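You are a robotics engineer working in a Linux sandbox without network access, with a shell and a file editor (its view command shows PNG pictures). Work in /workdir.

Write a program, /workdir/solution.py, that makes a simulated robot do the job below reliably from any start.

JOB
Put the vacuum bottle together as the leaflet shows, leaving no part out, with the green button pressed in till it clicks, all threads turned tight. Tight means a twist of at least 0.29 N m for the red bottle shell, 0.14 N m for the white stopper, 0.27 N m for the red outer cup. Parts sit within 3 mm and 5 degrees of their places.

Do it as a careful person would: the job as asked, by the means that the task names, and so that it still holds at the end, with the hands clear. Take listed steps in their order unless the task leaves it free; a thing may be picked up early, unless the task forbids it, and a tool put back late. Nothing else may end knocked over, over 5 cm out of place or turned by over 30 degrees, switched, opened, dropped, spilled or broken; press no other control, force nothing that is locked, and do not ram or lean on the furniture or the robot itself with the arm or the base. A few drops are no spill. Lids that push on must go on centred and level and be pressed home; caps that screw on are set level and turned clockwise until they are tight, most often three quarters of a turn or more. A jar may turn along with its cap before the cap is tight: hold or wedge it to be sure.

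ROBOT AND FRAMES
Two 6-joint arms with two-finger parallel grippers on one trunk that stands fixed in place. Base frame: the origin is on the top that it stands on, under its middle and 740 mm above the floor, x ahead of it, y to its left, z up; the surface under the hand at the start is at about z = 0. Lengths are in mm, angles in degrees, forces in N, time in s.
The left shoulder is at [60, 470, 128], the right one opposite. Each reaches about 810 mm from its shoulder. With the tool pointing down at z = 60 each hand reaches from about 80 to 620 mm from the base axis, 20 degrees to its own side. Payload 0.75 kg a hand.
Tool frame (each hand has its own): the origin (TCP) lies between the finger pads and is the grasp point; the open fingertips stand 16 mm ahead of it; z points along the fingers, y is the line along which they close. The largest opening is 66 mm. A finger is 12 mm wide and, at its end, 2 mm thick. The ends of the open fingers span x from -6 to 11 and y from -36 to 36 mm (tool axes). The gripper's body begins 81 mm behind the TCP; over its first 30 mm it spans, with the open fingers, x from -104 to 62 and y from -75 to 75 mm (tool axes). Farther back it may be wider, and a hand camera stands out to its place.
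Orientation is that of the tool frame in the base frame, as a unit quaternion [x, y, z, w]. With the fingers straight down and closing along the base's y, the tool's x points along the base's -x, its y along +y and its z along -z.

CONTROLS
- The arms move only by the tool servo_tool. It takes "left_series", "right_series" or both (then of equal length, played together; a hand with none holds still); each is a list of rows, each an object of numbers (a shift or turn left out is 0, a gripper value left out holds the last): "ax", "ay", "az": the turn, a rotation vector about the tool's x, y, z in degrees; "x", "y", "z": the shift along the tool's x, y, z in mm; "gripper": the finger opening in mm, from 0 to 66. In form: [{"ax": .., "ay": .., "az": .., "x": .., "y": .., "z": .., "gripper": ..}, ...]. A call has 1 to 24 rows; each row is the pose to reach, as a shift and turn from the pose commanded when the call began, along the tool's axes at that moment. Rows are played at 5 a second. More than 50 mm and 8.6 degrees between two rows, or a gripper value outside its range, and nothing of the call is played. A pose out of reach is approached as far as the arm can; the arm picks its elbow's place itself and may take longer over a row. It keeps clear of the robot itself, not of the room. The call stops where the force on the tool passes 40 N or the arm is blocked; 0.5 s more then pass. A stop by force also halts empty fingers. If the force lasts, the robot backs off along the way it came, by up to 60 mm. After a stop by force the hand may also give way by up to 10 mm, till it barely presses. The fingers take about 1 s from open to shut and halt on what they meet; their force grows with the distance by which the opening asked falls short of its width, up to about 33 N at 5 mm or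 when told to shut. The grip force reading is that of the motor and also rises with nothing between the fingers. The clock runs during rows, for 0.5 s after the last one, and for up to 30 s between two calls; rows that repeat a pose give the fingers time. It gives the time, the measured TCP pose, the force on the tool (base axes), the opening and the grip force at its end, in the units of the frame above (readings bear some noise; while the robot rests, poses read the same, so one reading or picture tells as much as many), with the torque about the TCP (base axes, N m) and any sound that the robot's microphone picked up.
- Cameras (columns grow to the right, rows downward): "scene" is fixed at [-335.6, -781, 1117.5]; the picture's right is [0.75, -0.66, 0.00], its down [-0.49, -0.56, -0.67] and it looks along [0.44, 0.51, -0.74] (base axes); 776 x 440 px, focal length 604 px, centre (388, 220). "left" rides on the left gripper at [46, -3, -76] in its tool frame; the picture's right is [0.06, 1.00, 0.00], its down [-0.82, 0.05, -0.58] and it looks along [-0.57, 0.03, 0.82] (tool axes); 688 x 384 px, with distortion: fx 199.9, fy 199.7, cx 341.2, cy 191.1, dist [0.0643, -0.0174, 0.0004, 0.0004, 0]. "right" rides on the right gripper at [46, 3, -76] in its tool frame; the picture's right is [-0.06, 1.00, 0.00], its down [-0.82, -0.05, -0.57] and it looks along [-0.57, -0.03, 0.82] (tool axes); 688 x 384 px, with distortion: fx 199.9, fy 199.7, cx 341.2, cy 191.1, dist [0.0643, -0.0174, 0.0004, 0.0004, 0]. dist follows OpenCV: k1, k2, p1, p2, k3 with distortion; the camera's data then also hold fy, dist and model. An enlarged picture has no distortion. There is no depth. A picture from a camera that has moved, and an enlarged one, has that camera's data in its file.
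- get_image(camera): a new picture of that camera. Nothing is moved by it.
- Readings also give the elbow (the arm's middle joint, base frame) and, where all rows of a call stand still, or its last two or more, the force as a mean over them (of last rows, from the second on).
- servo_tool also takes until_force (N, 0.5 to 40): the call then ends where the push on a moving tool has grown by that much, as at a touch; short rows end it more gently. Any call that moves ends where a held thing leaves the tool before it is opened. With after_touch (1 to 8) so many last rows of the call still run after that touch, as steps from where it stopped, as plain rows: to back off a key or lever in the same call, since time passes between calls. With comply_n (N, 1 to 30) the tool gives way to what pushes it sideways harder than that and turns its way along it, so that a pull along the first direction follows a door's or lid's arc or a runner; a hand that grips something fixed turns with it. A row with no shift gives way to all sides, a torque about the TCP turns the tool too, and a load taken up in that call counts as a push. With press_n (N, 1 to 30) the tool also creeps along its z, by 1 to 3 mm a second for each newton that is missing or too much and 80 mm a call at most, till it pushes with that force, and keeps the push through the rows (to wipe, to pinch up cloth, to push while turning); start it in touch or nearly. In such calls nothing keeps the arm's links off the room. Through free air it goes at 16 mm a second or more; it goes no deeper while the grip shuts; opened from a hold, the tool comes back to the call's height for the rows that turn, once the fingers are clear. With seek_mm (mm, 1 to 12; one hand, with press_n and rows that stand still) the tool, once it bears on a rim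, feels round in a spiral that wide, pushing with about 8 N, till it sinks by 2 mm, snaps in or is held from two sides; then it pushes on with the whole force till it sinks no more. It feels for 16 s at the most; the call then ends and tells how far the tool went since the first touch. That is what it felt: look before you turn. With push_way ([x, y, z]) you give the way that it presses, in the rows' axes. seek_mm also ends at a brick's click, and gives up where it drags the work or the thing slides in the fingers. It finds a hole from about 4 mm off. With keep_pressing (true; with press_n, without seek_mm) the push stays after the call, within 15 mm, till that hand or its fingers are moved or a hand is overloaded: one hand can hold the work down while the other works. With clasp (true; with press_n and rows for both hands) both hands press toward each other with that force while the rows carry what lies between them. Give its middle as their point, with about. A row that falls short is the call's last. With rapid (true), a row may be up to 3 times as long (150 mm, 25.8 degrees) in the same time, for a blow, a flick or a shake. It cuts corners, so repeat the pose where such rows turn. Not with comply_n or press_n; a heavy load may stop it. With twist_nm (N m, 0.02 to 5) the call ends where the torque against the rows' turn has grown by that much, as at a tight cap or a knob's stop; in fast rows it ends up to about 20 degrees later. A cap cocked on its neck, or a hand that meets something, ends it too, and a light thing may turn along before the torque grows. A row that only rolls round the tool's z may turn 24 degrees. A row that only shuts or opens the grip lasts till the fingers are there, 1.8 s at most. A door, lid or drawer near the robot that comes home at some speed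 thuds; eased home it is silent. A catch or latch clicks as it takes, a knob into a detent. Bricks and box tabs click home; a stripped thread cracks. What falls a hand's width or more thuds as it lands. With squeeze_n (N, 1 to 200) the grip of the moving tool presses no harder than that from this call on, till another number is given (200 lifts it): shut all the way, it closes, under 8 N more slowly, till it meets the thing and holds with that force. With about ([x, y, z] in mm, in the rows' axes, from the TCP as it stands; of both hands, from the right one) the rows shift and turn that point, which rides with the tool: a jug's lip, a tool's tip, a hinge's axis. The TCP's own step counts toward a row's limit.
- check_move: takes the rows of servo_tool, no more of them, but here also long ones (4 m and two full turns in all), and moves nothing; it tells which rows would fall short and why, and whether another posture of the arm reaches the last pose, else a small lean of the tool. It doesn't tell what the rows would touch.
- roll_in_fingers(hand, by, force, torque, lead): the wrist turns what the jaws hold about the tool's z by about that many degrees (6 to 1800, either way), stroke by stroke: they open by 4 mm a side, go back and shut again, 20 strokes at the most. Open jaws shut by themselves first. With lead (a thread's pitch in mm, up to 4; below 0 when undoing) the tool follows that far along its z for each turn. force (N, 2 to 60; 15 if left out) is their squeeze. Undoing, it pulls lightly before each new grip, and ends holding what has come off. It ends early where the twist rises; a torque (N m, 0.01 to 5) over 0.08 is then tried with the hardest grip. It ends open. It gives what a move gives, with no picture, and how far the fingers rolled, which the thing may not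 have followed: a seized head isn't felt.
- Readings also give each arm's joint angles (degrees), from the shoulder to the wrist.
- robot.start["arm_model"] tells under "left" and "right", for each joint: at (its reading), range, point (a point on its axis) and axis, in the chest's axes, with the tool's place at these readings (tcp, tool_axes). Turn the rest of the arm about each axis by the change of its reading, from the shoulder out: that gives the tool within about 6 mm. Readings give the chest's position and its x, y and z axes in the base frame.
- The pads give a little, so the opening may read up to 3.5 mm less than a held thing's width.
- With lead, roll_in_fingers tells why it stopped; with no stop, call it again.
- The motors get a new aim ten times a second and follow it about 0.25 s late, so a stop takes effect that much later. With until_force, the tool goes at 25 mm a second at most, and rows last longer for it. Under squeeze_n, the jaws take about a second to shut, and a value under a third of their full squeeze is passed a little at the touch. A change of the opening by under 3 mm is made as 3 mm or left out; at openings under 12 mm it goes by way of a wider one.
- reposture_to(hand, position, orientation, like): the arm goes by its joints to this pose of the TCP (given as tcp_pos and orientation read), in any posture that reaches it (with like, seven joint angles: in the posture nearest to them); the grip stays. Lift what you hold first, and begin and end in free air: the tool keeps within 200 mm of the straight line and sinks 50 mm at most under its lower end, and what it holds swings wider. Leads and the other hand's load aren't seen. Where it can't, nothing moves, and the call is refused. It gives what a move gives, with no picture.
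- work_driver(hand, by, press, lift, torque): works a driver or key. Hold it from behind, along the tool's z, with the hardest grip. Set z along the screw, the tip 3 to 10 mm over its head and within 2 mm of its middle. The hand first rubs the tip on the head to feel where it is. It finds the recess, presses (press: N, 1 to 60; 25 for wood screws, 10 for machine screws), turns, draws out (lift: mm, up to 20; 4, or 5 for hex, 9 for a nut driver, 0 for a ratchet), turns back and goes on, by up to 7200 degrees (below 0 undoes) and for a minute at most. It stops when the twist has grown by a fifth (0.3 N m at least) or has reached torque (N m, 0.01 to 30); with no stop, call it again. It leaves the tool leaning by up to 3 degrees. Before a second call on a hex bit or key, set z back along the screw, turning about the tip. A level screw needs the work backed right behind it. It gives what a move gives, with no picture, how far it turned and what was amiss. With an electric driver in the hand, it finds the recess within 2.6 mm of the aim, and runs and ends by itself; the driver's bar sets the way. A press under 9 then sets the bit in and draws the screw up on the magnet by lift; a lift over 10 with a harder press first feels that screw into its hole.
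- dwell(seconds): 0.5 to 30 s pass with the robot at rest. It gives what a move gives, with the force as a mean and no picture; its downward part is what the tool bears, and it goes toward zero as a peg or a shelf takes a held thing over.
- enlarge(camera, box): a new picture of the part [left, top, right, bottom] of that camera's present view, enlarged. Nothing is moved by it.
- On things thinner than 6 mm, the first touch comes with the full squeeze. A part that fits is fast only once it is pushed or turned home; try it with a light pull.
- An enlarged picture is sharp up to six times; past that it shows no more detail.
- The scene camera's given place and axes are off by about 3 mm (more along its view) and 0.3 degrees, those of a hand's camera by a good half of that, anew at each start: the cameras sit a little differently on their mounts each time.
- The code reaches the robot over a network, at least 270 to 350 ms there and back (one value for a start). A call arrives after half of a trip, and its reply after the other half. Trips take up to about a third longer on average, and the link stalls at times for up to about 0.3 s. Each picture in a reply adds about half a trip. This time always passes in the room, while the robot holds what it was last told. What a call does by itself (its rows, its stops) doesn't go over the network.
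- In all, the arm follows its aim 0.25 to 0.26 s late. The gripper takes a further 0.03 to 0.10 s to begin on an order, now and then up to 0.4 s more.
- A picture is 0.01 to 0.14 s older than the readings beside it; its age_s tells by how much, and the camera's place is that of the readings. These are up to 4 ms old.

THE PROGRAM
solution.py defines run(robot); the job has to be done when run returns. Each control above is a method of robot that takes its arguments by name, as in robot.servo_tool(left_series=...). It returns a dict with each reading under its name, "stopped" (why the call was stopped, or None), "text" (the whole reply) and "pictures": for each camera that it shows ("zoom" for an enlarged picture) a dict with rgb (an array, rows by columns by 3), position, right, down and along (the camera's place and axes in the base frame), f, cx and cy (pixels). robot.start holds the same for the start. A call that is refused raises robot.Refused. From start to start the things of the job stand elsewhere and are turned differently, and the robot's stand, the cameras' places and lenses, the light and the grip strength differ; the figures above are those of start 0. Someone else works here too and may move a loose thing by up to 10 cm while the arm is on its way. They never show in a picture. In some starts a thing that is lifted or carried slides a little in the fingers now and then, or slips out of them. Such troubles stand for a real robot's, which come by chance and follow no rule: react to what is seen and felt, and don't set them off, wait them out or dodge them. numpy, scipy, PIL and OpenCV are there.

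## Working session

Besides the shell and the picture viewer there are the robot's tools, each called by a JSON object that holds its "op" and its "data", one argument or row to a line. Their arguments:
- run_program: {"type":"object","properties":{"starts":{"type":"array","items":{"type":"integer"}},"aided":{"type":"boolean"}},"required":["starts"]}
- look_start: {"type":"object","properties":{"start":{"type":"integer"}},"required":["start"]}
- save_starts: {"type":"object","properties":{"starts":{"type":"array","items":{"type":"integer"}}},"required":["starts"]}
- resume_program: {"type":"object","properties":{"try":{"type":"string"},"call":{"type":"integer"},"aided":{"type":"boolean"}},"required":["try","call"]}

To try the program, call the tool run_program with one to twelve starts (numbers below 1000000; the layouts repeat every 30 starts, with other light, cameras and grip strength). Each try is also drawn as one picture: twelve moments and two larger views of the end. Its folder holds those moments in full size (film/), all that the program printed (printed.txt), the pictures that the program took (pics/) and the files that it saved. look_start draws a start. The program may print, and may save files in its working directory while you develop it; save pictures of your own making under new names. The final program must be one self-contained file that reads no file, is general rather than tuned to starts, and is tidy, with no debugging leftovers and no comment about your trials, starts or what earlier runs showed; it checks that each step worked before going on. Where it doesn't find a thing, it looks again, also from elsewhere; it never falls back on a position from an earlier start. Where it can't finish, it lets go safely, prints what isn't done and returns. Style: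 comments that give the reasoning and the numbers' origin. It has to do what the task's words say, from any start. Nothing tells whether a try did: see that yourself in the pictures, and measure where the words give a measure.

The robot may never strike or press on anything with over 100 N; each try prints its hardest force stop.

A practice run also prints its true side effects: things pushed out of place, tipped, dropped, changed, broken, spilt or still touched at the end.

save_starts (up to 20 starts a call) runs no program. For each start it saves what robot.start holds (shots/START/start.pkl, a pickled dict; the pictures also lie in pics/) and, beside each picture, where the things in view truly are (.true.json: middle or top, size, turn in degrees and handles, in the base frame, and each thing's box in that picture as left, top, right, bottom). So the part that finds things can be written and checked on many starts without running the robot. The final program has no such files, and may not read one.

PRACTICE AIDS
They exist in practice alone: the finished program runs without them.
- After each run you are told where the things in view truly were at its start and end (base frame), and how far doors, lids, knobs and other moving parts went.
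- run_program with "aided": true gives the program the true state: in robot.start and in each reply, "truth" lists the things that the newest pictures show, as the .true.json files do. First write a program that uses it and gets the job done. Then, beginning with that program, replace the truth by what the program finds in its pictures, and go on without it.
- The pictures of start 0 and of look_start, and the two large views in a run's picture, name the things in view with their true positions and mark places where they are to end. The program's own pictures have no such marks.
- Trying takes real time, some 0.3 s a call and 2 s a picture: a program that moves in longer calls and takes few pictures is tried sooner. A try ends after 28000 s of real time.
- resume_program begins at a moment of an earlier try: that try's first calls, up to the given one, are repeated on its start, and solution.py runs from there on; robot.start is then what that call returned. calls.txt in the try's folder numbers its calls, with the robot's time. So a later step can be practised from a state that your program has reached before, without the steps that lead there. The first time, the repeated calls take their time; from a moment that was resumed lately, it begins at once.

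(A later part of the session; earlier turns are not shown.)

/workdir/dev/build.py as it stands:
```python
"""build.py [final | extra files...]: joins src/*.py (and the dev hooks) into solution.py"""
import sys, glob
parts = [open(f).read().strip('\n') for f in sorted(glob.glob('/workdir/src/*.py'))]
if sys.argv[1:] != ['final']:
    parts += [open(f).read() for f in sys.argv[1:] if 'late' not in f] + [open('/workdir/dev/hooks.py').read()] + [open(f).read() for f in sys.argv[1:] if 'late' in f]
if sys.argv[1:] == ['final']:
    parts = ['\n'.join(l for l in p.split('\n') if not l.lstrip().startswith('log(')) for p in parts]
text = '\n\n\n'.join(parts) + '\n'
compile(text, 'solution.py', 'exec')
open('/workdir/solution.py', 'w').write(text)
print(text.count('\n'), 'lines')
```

{"op": "run_program", "data": {
  "starts": [2046,2049,2052,2053,2054,2055,2056,2057,2058,2059,2060,2073],
  "aided": true
}}

```text
start 2046: the program ran to its end; ended at 1517 s after 913 calls; force stops 0; side effects: none; picture: runs/055_start2046/film.png
truly, at the start (base frame, mm): orange cushion middle [213.0, -162.0, 20.0], turned -42.0 degrees; bottle liner middle [389.0, -156.0, 81.0], turned -78.0 degrees; white gasket middle [166.0, -264.0, 11.0], turned 80.0 degrees; grey bumper ring middle [527.0, -288.0, 23.0], turned 144.0 degrees; yellow carrying ring middle [324.0, 398.0, 12.0], turned 13.0 degrees; tea strainer middle [324.0, 110.0, 30.0], turned -35.0 degrees; cream inner cup middle [461.0, 7.0, 30.0], turned 28.0 degrees; red bottle shell middle [428.0, 228.0, 51.0], turned 141.0 degrees; white stopper middle [227.0, 321.0, 23.0], turned -147.0 degrees; green pouring button middle [291.0, -394.0, 15.0], turned -23.0 degrees; red outer cup middle [320.0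, -253.0, 41.0], turned 3.0 degrees; bottle foot middle [308.0, 10.0, 18.0], turned -90.0 degrees; bottle work board middle [363.0, 10.0, 10.0], turned -90.0 degrees; leaflet middle [656.0, 10.0, 133.0], turned -90.0 degrees
truly, at the end (base frame, mm): bottle liner middle [310.0, 8.0, 98.0], turned -83.0 degrees; grey bumper ring middle [310.0, 7.0, 31.0], turned -152.0 degrees; yellow carrying ring middle [306.0, -6.0, 155.0], turned -107.0 degrees; tea strainer middle [310.0, 8.0, 176.0], turned -50.0 degrees; cream inner cup middle [310.0, 8.0, 198.0], turned -16.0 degrees; red bottle shell middle [310.0, 8.0, 102.0], turned 57.0 degrees; white stopper middle [310.0, 8.0, 192.0], turned 170.0 degrees; red outer cup middle [310.0, 8.0, 191.0], turned -31.0 degrees; yellow teacloth middle [307.0, -554.0, 26.0], its own corners [[310.0, -523.0, 1.0], [400.0, -596.0, 1.0], [336.0, -497.0, 1.0], [192.0, -566.0, 1.0]], 17% lying open
shell: twisted with 0.54 N m
stopper: twisted with 0.27 N m
outer cup: twisted with 0.53 N m
The bottle is put together.

start 2049: the program ran to its end; ended at 1670 s after 915 calls; force stops 0; side effects: none; picture: runs/055_start2049/film.png
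truly, at the start (base frame, mm): orange cushion middle [197.0, -102.0, 20.0], turned 30.0 degrees; bottle liner middle [318.0, -210.0, 81.0], turned -90.0 degrees; white gasket middle [229.0, -410.0, 14.0], turned -56.0 degrees; grey bumper ring middle [477.0, -321.0, 23.0], turned -76.0 degrees; yellow carrying ring middle [335.0, 282.0, 12.0], turned 38.0 degrees; tea strainer middle [401.0, -32.0, 30.0], turned -70.0 degrees; cream inner cup middle [487.0, -153.0, 30.0], turned 57.0 degrees; red bottle shell middle [418.0, 125.0, 51.0], turned -99.0 degrees; white stopper middle [220.0, 262.0, 23.0], turned 96.0 degrees; green pouring button middle [294.0, -395.0, 15.0], turned 136.0 degrees; red outer cup middle [380.0, -448.0, 41.0], turned -106.0 degrees; bottle foot middle [308.0, -40.0, 18.0], turned -90.0 degrees; bottle work board middle [363.0, -40.0, 10.0], turned -90.0 degrees; leaflet middle [656.0, -40.0, 133.0], turned -90.0 degrees; yellow teacloth middle [307.0, -604.0, 26.0], its own corners [[311.0, -573.0, 1.0], [401.0, -646.0, 1.0], [336.0, -546.0, 1.0], [192.0, -616.0, 1.0]], 17% lying open
truly, at the end (base frame, mm): orange cushion middle [306.0, -39.0, 28.0], turned -21.0 degrees; bottle liner middle [306.0, -39.0, 98.0], turned -88.0 degrees; white gasket middle [306.0, -38.0, 155.0], turned 16.0 degrees; grey bumper ring middle [304.0, -38.0, 31.0], turned -41.0 degrees; yellow carrying ring middle [300.0, -53.0, 155.0], turned -107.0 degrees; tea strainer middle [305.0, -38.0, 176.0], turned -153.0 degrees; cream inner cup middle [305.0, -38.0, 198.0], turned 140.0 degrees; red bottle shell middle [305.0, -39.0, 102.0], turned -79.0 degrees; white stopper middle [305.0, -39.0, 192.0], turned 123.0 degrees; green pouring button middle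 [305.0, -39.0, 208.0], turned -166.0 degrees; red outer cup middle [305.0, -39.0, 191.0], turned -64.0 degrees; yellow teacloth middle [307.0, -604.0, 26.0], its own corners [[311.0, -573.0, 1.0], [401.0, -646.0, 1.0], [336.0, -546.0, 1.0], [192.0, -616.0, 1.0]], 17% lying open
shell: twisted with 0.57 N m
stopper: twisted with 0.32 N m
inner cup: the arm was stopped on its way
outer cup: twisted with 0.69 N m
The bottle is put together.

start 2052: the program ran to its end; ended at 1408 s after 817 calls; force stops 0; side effects: none; picture: runs/055_start2052/film.png
truly, at the start (base frame, mm): orange cushion middle [157.0, 207.0, 17.0], turned -172.0 degrees; bottle liner middle [318.0, -110.0, 81.0], turned -90.0 degrees; white gasket middle [162.0, -203.0, 10.0], turned -14.0 degrees; grey bumper ring middle [430.0, -217.0, 23.0], turned -4.0 degrees; yellow carrying ring middle [487.0, 375.0, 12.0], turned 78.0 degrees; tea strainer middle [487.0, -15.0, 30.0], turned 163.0 degrees; cream inner cup middle [508.0, 238.0, 30.0], turned -100.0 degrees; red bottle shell middle [402.0, 200.0, 51.0], turned 7.0 degrees; white stopper middle [194.0, 337.0, 23.0], turned -14.0 degrees; green pouring button middle [298.0, -325.0, 15.0], turned -90.0 degrees; red outer cup middle [368.0, -338.0, 41.0], turned 177.0 degrees; bottle foot middle [308.0, 60.0, 18.0], turned -90.0 degrees; bottle work board middle [363.0, 60.0, 10.0], turned -90.0 degrees; leaflet middle [656.0, 60.0, 133.0], turned -90.0 degrees
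truly, at the end (base frame, mm): bottle liner middle [311.0, 65.0, 98.0], turned -94.0 degrees; grey bumper ring middle [310.0, 65.0, 31.0], turned 47.0 degrees; yellow carrying ring middle [303.0, 51.0, 155.0], turned -119.0 degrees; tea strainer middle [310.0, 65.0, 176.0], turned 127.0 degrees; cream inner cup middle [309.0, 65.0, 198.0], turned -130.0 degrees; red bottle shell middle [310.0, 65.0, 102.0], turned 26.0 degrees; white stopper middle [310.0, 65.0, 191.0], turned -80.0 degrees; red outer cup middle [310.0, 65.0, 191.0], turned 173.0 degrees; yellow teacloth middle [307.0, -504.0, 26.0], its own corners [[310.0, -473.0, 1.0], [400.0, -546.0, 1.0], [336.0, -447.0, 1.0], [192.0, -516.0, 1.0]], 17% lying open; bottle foot middle [310.0, 65.0, 18.0], turned -115.0 degrees
gasket: the fingers did not close on it
shell: twisted with 0.50 N m
stopper: twisted with 0.50 N m
button: it lies otherwise than was thought
outer cup: twisted with 0.68 N m
The bottle is put together.

start 2053: the program ran to its end; ended at 1565 s after 842 calls; force stops 0; side effects: none; picture: runs/055_start2053/film.png
truly, at the start (base frame, mm): orange cushion middle [144.0, -103.0, 12.0], turned -169.0 degrees; bottle liner middle [318.0, -160.0, 81.0], turned -90.0 degrees; white gasket middle [193.0, -232.0, 14.0], turned 179.0 degrees; grey bumper ring middle [440.0, -258.0, 23.0], turned -81.0 degrees; yellow carrying ring middle [356.0, 423.0, 12.0], turned 129.0 degrees; tea strainer middle [456.0, -162.0, 30.0], turned -35.0 degrees; cream inner cup middle [506.0, 121.0, 30.0], turned 123.0 degrees; red bottle shell middle [423.0, 12.0, 51.0], turned 113.0 degrees; white stopper middle [167.0, 283.0, 20.0], turned -20.0 degrees; green pouring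 button middle [291.0, -344.0, 15.0], turned 101.0 degrees; red outer cup middle [503.0, -395.0, 41.0], turned 2.0 degrees; bottle foot middle [308.0, 10.0, 18.0], turned -90.0 degrees; bottle work board middle [363.0, 10.0, 10.0], turned -90.0 degrees; leaflet middle [656.0, 10.0, 133.0], turned -90.0 degrees
truly, at the end (base frame, mm): bottle liner middle [313.0, 9.0, 98.0], turned -91.0 degrees; grey bumper ring middle [314.0, 9.0, 31.0], turned -59.0 degrees; yellow carrying ring middle [308.0, -4.0, 155.0], turned -115.0 degrees; tea strainer middle [313.0, 9.0, 176.0], turned -18.0 degrees; cream inner cup middle [313.0, 9.0, 198.0], turned 96.0 degrees; red bottle shell middle [313.0, 9.0, 102.0], turned 118.0 degrees; red outer cup middle [313.0, 9.0, 191.0], turned 3.0 degrees; yellow teacloth middle [307.0, -554.0, 26.0], its own corners [[310.0, -523.0, 1.0], [400.0, -596.0, 1.0], [336.0, -497.0, 1.0], [192.0, -566.0, 1.0]], 17% lying open
shell: twisted with 0.57 N m
stopper: twisted with 0.31 N m
outer cup: twisted with 0.52 N m
The bottle is put together.

start 2054: the program ran to its end; ended at 1432 s after 811 calls; force stops 0; side effects: none; picture: runs/055_start2054/film.png
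truly, at the start (base frame, mm): orange cushion middle [182.0, 19.0, 20.0], turned -12.0 degrees; bottle liner middle [318.0, -210.0, 81.0], turned -90.0 degrees; white gasket middle [207.0, -371.0, 14.0], turned 106.0 degrees; grey bumper ring middle [355.0, -324.0, 23.0], turned 13.0 degrees; yellow carrying ring middle [466.0, 341.0, 12.0], turned -154.0 degrees; tea strainer middle [397.0, -137.0, 30.0], turned 146.0 degrees; cream inner cup middle [420.0, 40.0, 30.0], turned 149.0 degrees; red bottle shell middle [395.0, 150.0, 51.0], turned 111.0 degrees; white stopper middle [190.0, 275.0, 23.0], turned 66.0 degrees; green pouring button middle [290.0, -476.0, 15.0], turned -107.0 degrees; red outer cup middle [470.0, -309.0, 41.0], turned -124.0 degrees; bottle foot middle [308.0, -40.0, 18.0], turned -90.0 degrees; bottle work board middle [363.0, -40.0, 10.0], turned -90.0 degrees; leaflet middle [656.0, -40.0, 133.0], turned -90.0 degrees
truly, at the end (base frame, mm): bottle liner middle [301.0, -47.0, 98.0], turned 165.0 degrees; grey bumper ring middle [300.0, -46.0, 31.0], turned 45.0 degrees; yellow carrying ring middle [294.0, -60.0, 155.0], turned -117.0 degrees; tea strainer middle [301.0, -47.0, 176.0], turned 87.0 degrees; cream inner cup middle [301.0, -46.0, 198.0], turned 153.0 degrees; red bottle shell middle [300.0, -46.0, 102.0], turned -56.0 degrees; white stopper middle [300.0, -46.0, 191.0], turned 101.0 degrees; red outer cup middle [300.0, -46.0, 191.0], turned -119.0 degrees; yellow teacloth middle [307.0, -604.0, 26.0], its own corners [[310.0, -573.0, 1.0], [400.0, -646.0, 1.0], [336.0, -547.0, 1.0], [192.0, -616.0, 1.0]], 17% lying open
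shell: twisted with 0.49 N m
stopper: twisted with 0.31 N m
outer cup: twisted with 0.68 N m
The bottle is put together.

start 2055: the program ran to its end; ended at 1440 s after 786 calls; force stops 0; side effects: none; picture: runs/055_start2055/film.png
truly, at the start (base frame, mm): orange cushion middle [126.0, 116.0, 12.0], turned 129.0 degrees; bottle liner middle [384.0, -113.0, 81.0], turned 60.0 degrees; white gasket middle [273.0, -347.0, 14.0], turned -126.0 degrees; grey bumper ring middle [424.0, -226.0, 23.0], turned 92.0 degrees; yellow carrying ring middle [390.0, 325.0, 12.0], turned 166.0 degrees; tea strainer middle [486.0, 7.0, 30.0], turned 32.0 degrees; cream inner cup middle [456.0, 154.0, 30.0], turned 13.0 degrees; red bottle shell middle [362.0, 154.0, 51.0], turned -79.0 degrees; white stopper middle [243.0, 380.0, 23.0], turned 117.0 degrees; green pouring button middle [294.0, -261.0, 15.0], turned -27.0 degrees; red outer cup middle [358.0, -335.0, 41.0], turned -38.0 degrees; bottle foot middle [308.0, 10.0, 18.0], turned -90.0 degrees; bottle work board middle [363.0, 10.0, 10.0], turned -90.0 degrees; leaflet middle [656.0, 10.0, 133.0], turned -90.0 degrees
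truly, at the end (base frame, mm): bottle liner middle [309.0, 15.0, 98.0], turned 61.0 degrees; grey bumper ring middle [311.0, 15.0, 31.0], turned 138.0 degrees; yellow carrying ring middle [306.0, 0.0, 155.0], turned -104.0 degrees; cream inner cup middle [310.0, 14.0, 198.0], turned -28.0 degrees; red bottle shell middle [310.0, 15.0, 102.0], turned 60.0 degrees; white stopper middle [310.0, 15.0, 192.0], turned 91.0 degrees; red outer cup middle [310.0, 15.0, 191.0], turned 8.0 degrees; yellow teacloth middle [307.0, -554.0, 26.0], its own corners [[310.0, -523.0, 1.0], [400.0, -596.0, 1.0], [336.0, -497.0, 1.0], [192.0, -566.0, 1.0]], 17% lying open
shell: twisted with 0.56 N m
stopper: twisted with 0.31 N m
outer cup: twisted with 0.57 N m
The bottle is put together.

start 2056: the program ran to its end; ended at 1428 s after 802 calls; force stops 0; side effects: none; picture: runs/055_start2056/film.png
truly, at the start (base frame, mm): orange cushion middle [217.0, 126.0, 20.0], turned 140.0 degrees; bottle liner middle [409.0, -167.0, 81.0], turned -16.0 degrees; white gasket middle [186.0, -297.0, 14.0], turned 124.0 degrees; grey bumper ring middle [523.0, -279.0, 23.0], turned 84.0 degrees; yellow carrying ring middle [380.0, 391.0, 12.0], turned -108.0 degrees; tea strainer middle [506.0, 10.0, 30.0], turned 77.0 degrees; cream inner cup middle [494.0, 127.0, 30.0], turned 131.0 degrees; red bottle shell middle [369.0, 211.0, 51.0], turned -168.0 degrees; white stopper middle [253.0, 329.0, 23.0], turned 98.0 degrees; green pouring button middle [218.0, -221.0, 15.0], turned -53.0 degrees; red outer cup middle [384.0, -351.0, 41.0], turned -141.0 degrees; bottle foot middle [308.0, 10.0, 18.0], turned -90.0 degrees; bottle work board middle [363.0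, 10.0, 10.0], turned -90.0 degrees; leaflet middle [656.0, 10.0, 133.0], turned -90.0 degrees
truly, at the end (base frame, mm): orange cushion middle [310.0, 9.0, 28.0], turned 126.0 degrees; bottle liner middle [310.0, 10.0, 98.0], turned -177.0 degrees; grey bumper ring middle [310.0, 10.0, 31.0], turned 110.0 degrees; yellow carrying ring middle [304.0, -5.0, 155.0], turned -109.0 degrees; cream inner cup middle [309.0, 10.0, 198.0], turned 102.0 degrees; red bottle shell middle [309.0, 9.0, 102.0], turned -95.0 degrees; white stopper middle [309.0, 9.0, 192.0], turned 45.0 degrees; green pouring button middle [309.0, 9.0, 208.0], turned -58.0 degrees; red outer cup middle [309.0, 9.0, 191.0], turned -147.0 degrees; yellow teacloth middle [307.0, -554.0, 26.0], its own corners [[311.0, -523.0, 1.0], [401.0, -596.0, 1.0], [336.0, -496.0, 1.0], [192.0, -566.0, 1.0]], 17% lying open
shell: twisted with 0.49 N m
stopper: twisted with 0.54 N m
outer cup: twisted with 0.69 N m
The bottle is put together.

start 2057: the program ran to its end; ended at 1449 s after 815 calls; force stops 0; side effects: none; picture: runs/055_start2057/film.png
truly, at the start (base frame, mm): orange cushion middle [258.0, 71.0, 20.0], turned -111.0 degrees; bottle liner middle [318.0, -210.0, 81.0], turned -90.0 degrees; white gasket middle [81.0, -314.0, 6.0], turned -128.0 degrees; grey bumper ring middle [542.0, -400.0, 23.0], turned -155.0 degrees; yellow carrying ring middle [372.0, 383.0, 12.0], turned 132.0 degrees; tea strainer middle [423.0, -165.0, 30.0], turned -179.0 degrees; cream inner cup middle [490.0, -238.0, 30.0], turned 18.0 degrees; red bottle shell middle [370.0, 127.0, 51.0], turned -170.0 degrees; white stopper middle [165.0, 279.0, 19.0], turned -112.0 degrees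; green pouring button middle [301.0, -281.0, 15.0], turned -177.0 degrees; red outer cup middle [411.0, -454.0, 41.0], turned 106.0 degrees; bottle foot middle [308.0, -40.0, 18.0], turned -90.0 degrees; bottle work board middle [363.0, -40.0, 10.0], turned -90.0 degrees; leaflet middle [658.0, -40.0, 133.0], turned -90.0 degrees
truly, at the end (base frame, mm): orange cushion middle [312.0, -48.0, 28.0], turned -112.0 degrees; bottle liner middle [311.0, -48.0, 98.0], turned -96.0 degrees; grey bumper ring middle [310.0, -49.0, 31.0], turned -119.0 degrees; yellow carrying ring middle [308.0, -64.0, 155.0], turned -103.0 degrees; tea strainer middle [312.0, -49.0, 176.0], turned 176.0 degrees; cream inner cup middle [312.0, -49.0, 198.0], turned 27.0 degrees; red bottle shell middle [311.0, -49.0, 102.0], turned -103.0 degrees; red outer cup middle [311.0, -49.0, 192.0], turned 153.0 degrees; yellow teacloth middle [307.0, -604.0, 26.0], its own corners [[310.0, -573.0, 1.0], [400.0, -646.0, 1.0], [336.0, -547.0, 1.0], [192.0, -616.0, 1.0]], 17% lying open
shell: twisted with 0.54 N m
stopper: twisted with 0.27 N m
outer cup: twisted with 0.57 N m
The bottle is put together.

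start 2058: the program ran to its end; ended at 1520 s after 855 calls; force stops 0; side effects: none; picture: runs/055_start2058/film.png
truly, at the start (base frame, mm): orange cushion middle [154.0, -42.0, 16.0], turned 165.0 degrees; bottle liner middle [318.0, -160.0, 81.0], turned -90.0 degrees; white gasket middle [208.0, -405.0, 14.0], turned -44.0 degrees; grey bumper ring middle [464.0, -211.0, 23.0], turned 153.0 degrees; yellow carrying ring middle [389.0, 372.0, 12.0], turned -49.0 degrees; tea strainer middle [480.0, 1.0, 30.0], turned 102.0 degrees; cream inner cup middle [416.0, 116.0, 30.0], turned 65.0 degrees; red bottle shell middle [295.0, 142.0, 51.0], turned -119.0 degrees; white stopper middle [235.0, 362.0, 23.0], turned -27.0 degrees; green pouring button middle [304.0, -415.0, 15.0], turned -65.0 degrees; red outer cup middle [445.0, -363.0, 41.0], turned -45.0 degrees; bottle foot middle [308.0, 10.0, 18.0], turned -90.0 degrees; bottle work board middle [363.0, 10.0, 10.0], turned -90.0 degrees; leaflet middle [662.0, -5.0, 133.0], turned -90.0 degrees
truly, at the end (base frame, mm): bottle liner middle [309.0, 19.0, 98.0], turned -5.0 degrees; grey bumper ring middle [310.0, 19.0, 31.0], turned 177.0 degrees; yellow carrying ring middle [303.0, 4.0, 155.0], turned -114.0 degrees; cream inner cup middle [308.0, 18.0, 198.0], turned 84.0 degrees; red bottle shell middle [309.0, 18.0, 102.0], turned -62.0 degrees; white stopper middle [309.0, 18.0, 191.0], turned -55.0 degrees; red outer cup middle [309.0, 18.0, 191.0], turned -49.0 degrees; yellow teacloth middle [307.0, -554.0, 26.0], its own corners [[310.0, -523.0, 1.0], [400.0, -596.0, 1.0], [336.0, -497.0, 1.0], [192.0, -566.0, 1.0]], 17% lying open
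shell: twisted with 0.59 N m
stopper: twisted with 0.46 N m
outer cup: twisted with 0.69 N m
The bottle is put together.

start 2059: the program ran to its end; ended at 1736 s after 916 calls; force stops 0; side effects: none; picture: runs/055_start2059/film.png
truly, at the start (base frame, mm): orange cushion middle [174.0, -165.0, 19.0], turned 121.0 degrees; bottle liner middle [442.0, -219.0, 81.0], turned -83.0 degrees; white gasket middle [223.0, -353.0, 14.0], turned -73.0 degrees; grey bumper ring middle [531.0, -466.0, 21.0], turned -29.0 degrees; yellow carrying ring middle [350.0, 331.0, 12.0], turned 80.0 degrees; tea strainer middle [512.0, -142.0, 30.0], turned -164.0 degrees; cream inner cup middle [388.0, 59.0, 30.0], turned -40.0 degrees; red bottle shell middle [462.0, 168.0, 51.0], turned -1.0 degrees; white stopper middle [158.0, 240.0, 15.0], turned -83.0 degrees; green pouring button middle [291.0, -479.0, 15.0], turned -10.0 degrees; red outer cup middle [535.0, -317.0, 41.0], turned 64.0 degrees; bottle foot middle [308.0, -40.0, 18.0], turned -90.0 degrees; bottle work board middle [363.0, -40.0, 10.0], turned -90.0 degrees; leaflet middle [656.0, -40.0, 133.0], turned -90.0 degrees; yellow teacloth middle [307.0, -604.0, 26.0], its own corners [[310.0, -573.0, 1.0], [400.0, -646.0, 1.0], [336.0, -547.0, 1.0], [192.0, -616.0, 1.0]], 17% lying open
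truly, at the end (base frame, mm): bottle liner middle [307.0, -45.0, 98.0], turned -16.0 degrees; white gasket middle [307.0, -44.0, 155.0], turned -114.0 degrees; yellow carrying ring middle [303.0, -59.0, 155.0], turned -108.0 degrees; tea strainer middle [307.0, -44.0, 176.0], turned -149.0 degrees; cream inner cup middle [308.0, -44.0, 198.0], turned 11.0 degrees; red bottle shell middle [307.0, -45.0, 102.0], turned 135.0 degrees; red outer cup middle [307.0, -45.0, 192.0], turned 111.0 degrees
liner: the hand was stopped
shell: twisted with 0.54 N m
stopper: twisted with 0.34 N m
inner cup: it is no longer where it was
outer cup: twisted with 0.56 N m
The bottle is put together.

start 2060: the program ran to its end; ended at 1367 s after 744 calls; force stops 0; side effects: none; picture: runs/055_start2060/film.png
truly, at the start (base frame, mm): orange cushion middle [209.0, 183.0, 20.0], turned 168.0 degrees; bottle liner middle [318.0, -110.0, 81.0], turned -90.0 degrees; white gasket middle [193.0, -189.0, 14.0], turned -23.0 degrees; grey bumper ring middle [462.0, -208.0, 23.0], turned -2.0 degrees; yellow carrying ring middle [337.0, 387.0, 12.0], turned -36.0 degrees; tea strainer middle [432.0, 49.0, 30.0], turned -85.0 degrees; cream inner cup middle [354.0, 164.0, 30.0], turned -64.0 degrees; red bottle shell middle [454.0, 183.0, 51.0], turned 143.0 degrees; white stopper middle [170.0, 329.0, 20.0], turned -46.0 degrees; green pouring button middle [296.0, -383.0, 15.0], turned -96.0 degrees; red outer cup middle [452.0, -346.0, 41.0], turned 125.0 degrees; bottle foot middle [308.0, 60.0, 18.0], turned -90.0 degrees; bottle work board middle [363.0, 60.0, 10.0], turned -90.0 degrees; leaflet middle [661.0, 8.0, 133.0], turned -91.0 degrees
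truly, at the end (base frame, mm): bottle liner middle [307.0, 68.0, 98.0], turned -138.0 degrees; grey bumper ring middle [306.0, 69.0, 31.0], turned 45.0 degrees; yellow carrying ring middle [302.0, 54.0, 155.0], turned -107.0 degrees; tea strainer middle [307.0, 69.0, 176.0], turned -32.0 degrees; cream inner cup middle [306.0, 69.0, 198.0], turned 94.0 degrees; red bottle shell middle [306.0, 68.0, 102.0], turned 1.0 degrees; red outer cup middle [306.0, 68.0, 191.0], turned 126.0 degrees; yellow teacloth middle [307.0, -504.0, 26.0], its own corners [[310.0, -473.0, 1.0], [400.0, -546.0, 1.0], [336.0, -447.0, 1.0], [192.0, -516.0, 1.0]], 17% lying open; bottle foot middle [306.0, 68.0, 18.0], turned -103.0 degrees
shell: twisted with 0.52 N m
stopper: twisted with 0.55 N m
outer cup: twisted with 0.56 N m
The bottle is put together.

start 2073: the program ran to its end; ended at 1605 s after 916 calls; force stops 0; side effects: none; picture: runs/055_start2073/film.png
truly, at the start (base frame, mm): orange cushion middle [208.0, 172.0, 20.0], turned -132.0 degrees; bottle liner middle [435.0, -149.0, 81.0], turned 131.0 degrees; white gasket middle [206.0, -398.0, 14.0], turned 68.0 degrees; grey bumper ring middle [394.0, -334.0, 23.0], turned -60.0 degrees; yellow carrying ring middle [416.0, 383.0, 12.0], turned -77.0 degrees; tea strainer middle [505.0, 209.0, 30.0], turned 8.0 degrees; cream inner cup middle [485.0, -12.0, 30.0], turned -168.0 degrees; red bottle shell middle [401.0, 176.0, 51.0], turned -145.0 degrees; white stopper middle [159.0, 286.0, 18.0], turned -76.0 degrees; green pouring button middle [296.0, -299.0, 15.0], turned 163.0 degrees; red outer cup middle [540.0, -394.0, 41.0], turned -164.0 degrees; bottle foot middle [308.0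, 10.0, 18.0], turned -90.0 degrees; bottle work board middle [363.0, 10.0, 10.0], turned -90.0 degrees; leaflet middle [662.0, 49.0, 133.0], turned -91.0 degrees
truly, at the end (base frame, mm): orange cushion middle [308.0, 12.0, 28.0], turned 147.0 degrees; bottle liner middle [308.0, 12.0, 98.0], turned -35.0 degrees; grey bumper ring middle [307.0, 11.0, 31.0], turned -47.0 degrees; yellow carrying ring middle [302.0, -3.0, 155.0], turned -107.0 degrees; tea strainer middle [308.0, 12.0, 176.0], turned -24.0 degrees; cream inner cup middle [308.0, 11.0, 198.0], turned -178.0 degrees; red bottle shell middle [307.0, 12.0, 102.0], turned -38.0 degrees; green pouring button middle [307.0, 12.0, 208.0], turned -179.0 degrees; red outer cup middle [307.0, 12.0, 191.0], turned -150.0 degrees; yellow teacloth middle [307.0, -554.0, 26.0], its own corners [[310.0, -523.0, 1.0], [400.0, -596.0, 1.0], [336.0, -497.0, 1.0], [192.0, -566.0, 1.0]], 17% lying open
shell: twisted with 0.50 N m
ring: the arm was stopped on its way
ring: the hand cannot reach that far
stopper: twisted with 0.33 N m
outer cup: twisted with 0.70 N m
The bottle is put together.
```

```bash
cd /workdir && echo "leant/blocked:" $(cat runs/055*/log.txt | grep -c "leant\|blocked\|stops so far") && grep -c LOOKOUT runs/055*/log.txt | sed 's/runs.//; s/.log.txt//' | tr '\n' ' '; echo; grep -c "heard: snap" runs/055*/log.txt | sed 's/runs.//; s/.log.txt//' | tr '\n' ' '; echo; grep -H "left the tool" runs/055*/log.txt | cut -c1-60; python3 dev/build.py final && python3 dev/lint.py && cp solution.py dev/final_b.py && awk 'length>120' solution.py | head; grep -n "open(\|pickle\|truth\|log(\|checkpoint" solution.py
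```

```text
leant/blocked: 0
055_start2046:1 055_start2049:0 055_start2052:6 055_start2053:4 055_start2054:0 055_start2055:0 055_start2056:4 055_start2057:4 055_start2058:4 055_start2059:8 055_start2060:0 055_start2073:6 
055_start2046:1 055_start2049:1 055_start2052:1 055_start2053:1 055_start2054:1 055_start2055:1 055_start2056:1 055_start2057:1 055_start2058:1 055_start2059:1 055_start2060:1 055_start2073:1 
runs/055_start2049/log.txt:[34 66s]   . servo r 6 tcp [ 196.
runs/055_start2049/log.txt:[729 1314s]   . servo r 15 tcp [4
runs/055_start2053/log.txt:[45 90s]   . servo r 6 tcp [153.2
runs/055_start2054/log.txt:[36 67s]   . servo r 6 tcp [190.5
runs/055_start2059/log.txt:[68 146s]   . servo r 6 tcp [ 172
runs/055_start2059/log.txt:[110 221s]   . servo r 7 tcp [ 44
runs/055_start2060/log.txt:[33 63s]   . servo l 6 tcp [215.1
runs/055_start2073/log.txt:[429 751s]   . servo l 20 tcp [35
2537 lines
unused local edges 200 {'eye'}
unused def run
undefined set()
long []
2377         print(f'{name}: twisted with {max(twists):.2f} N m')
2507                 print(f'{name}: {setback}')
2535         print(setback)
2537     print('Not done: ' + ', '.join(left) if left else 'The bottle is put together.')
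474:        self.log = np.log(cv2.GaussianBlur(self.rgb.astype(np.float32), (0, 0), 0.8) + 20)
499:                beyond = np.log(np.clip(light, darkest, lightest) / light) / 0.15
```

```bash
cd /workdir && V=1 dev/L 55_2054 33 42 | cut -c1-260; V=1 dev/L 55_2060 31 37 | cut -c1-260
```

```text
[34 64s]   . servo r 2 tcp [190.2  16.3  37.5] lag [-0.04 -0.39 -0.79  0.1  -0.33  0.33] F [-1.5, -4.1, 0.7] M [-0.01, 0.0, 0.06] w 66.00 0.10  
[35 65s]   . servo r 2 tcp [190.4  18.   37.1] lag [-0.02 -1.21 -0.71  0.15 -0.03 -0.09] F [-0.7, 0.4, -1.0] M [0.01, -0.03, -0.01] w 66.00 0.00  
[36 67s]   . servo r 6 tcp [190.5  17.9  37.1] lag [-0.04 -1.2  -0.72  0.25 -0.04 -0.09] F [-2.0, -0.9, 0.0] M [0.08, -0.01, 0.0] w 50.30 16.20 stopped in row 6 (right hand): the held thing left the tool; the commanded p
[37 68s]   . servo r 3 tcp [190.6  17.9  37.3] lag [ 0.01 -0.03  0.08  0.   -0.1   0.  ] F [-0.6, 0.3, 0.0] M [-0.04, 0.01, 0.0] w 54.70 3.40  
[37 68s] GRIP cushion 54.70 3.40
[38 71s]   . servo r 7 tcp [191.7  20.7  89.4] lag [-0.   -0.82 -0.87  0.07  0.15 -0.1 ] F [0.6, 0.3, -1.5] M [0.06, -0.03, 0.0] w 54.60 3.60  
[39 71s] HOLD cushion True 54.60 [1.   0.81]
[39 71s] HOVER cushion 0.00
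[40 73s]   . repos r 0 tcp [191.6  21.   89.7] lag [-0.02 -1.2  -0.55  0.    0.09  0.04] F [0.6, 0.2, -0.6] M [0.07, 0.03, 0.0] w 54.60 3.60  
[41 76s]   . servo r 8 tcp [317.1 -46.5  74.2] lag [-0.07 -0.24 -1.1  -0.08  0.49  0.52] F [-0.5, -1.1, 0.9] M [0.04, -0.02, 0.04] w 54.60 3.70  
[42 77s]   . repos r 0 tcp [316.6 -47.5  74.1] lag [ 0.01 -1.2  -0.54  0.02 -0.3  -0.1 ] F [-1.1, -2.2, -0.9] M [-0.01, -0.09, 0.01] w 54.60 3.60  
[31 60s]   . servo l 3 tcp [215.5 186.1  37.8] lag [ 0.09 -0.17 -0.1  -0.08 -0.1  -0.21] F [0.5, -1.0, 1.9] M [0.02, 0.06, -0.04] w 66.00 0.00  
[33 63s]   . servo l 6 tcp [215.1 186.   36.7] lag [ 0.03 -0.27 -0.17  0.19  0.01 -0.01] F [-0.3, 0.2, 0.2] M [0.01, 0.03, -0.03] w 53.70 2.30 stopped in row 6 (left hand): the held thing left the tool; the commanded pos
[33 63s] GRIP cushion 53.70 2.30
[34 66s]   . servo l 7 tcp [216.1 183.6  82.6] lag [ 0.   -0.6  -0.51  0.05 -0.11 -0.08] F [-0.5, -0.3, -2.6] M [-0.02, -0.09, 0.02] w 54.20 7.90  
[35 66s] HOLD cushion True 54.20 [1.   0.76]
[35 66s] HOVER cushion 0.00
[36 68s]   . repos l 0 tcp [216.4 184.4  83.5] lag [ 0.04 -0.71 -0.47 -0.11 -0.16  0.08] F [0.6, 0.5, 0.2] M [0.0, 0.0, -0.02] w 54.20 7.60  
[37 73s]   . servo l 19 tcp [312.4  64.7  80.1] lag [ 0.31 -0.43 -1.04 -0.06  0.03  0.19] F [-2.8, 4.4, 0.0] M [-0.03, -0.04, 0.03] w 54.20 7.90  
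```

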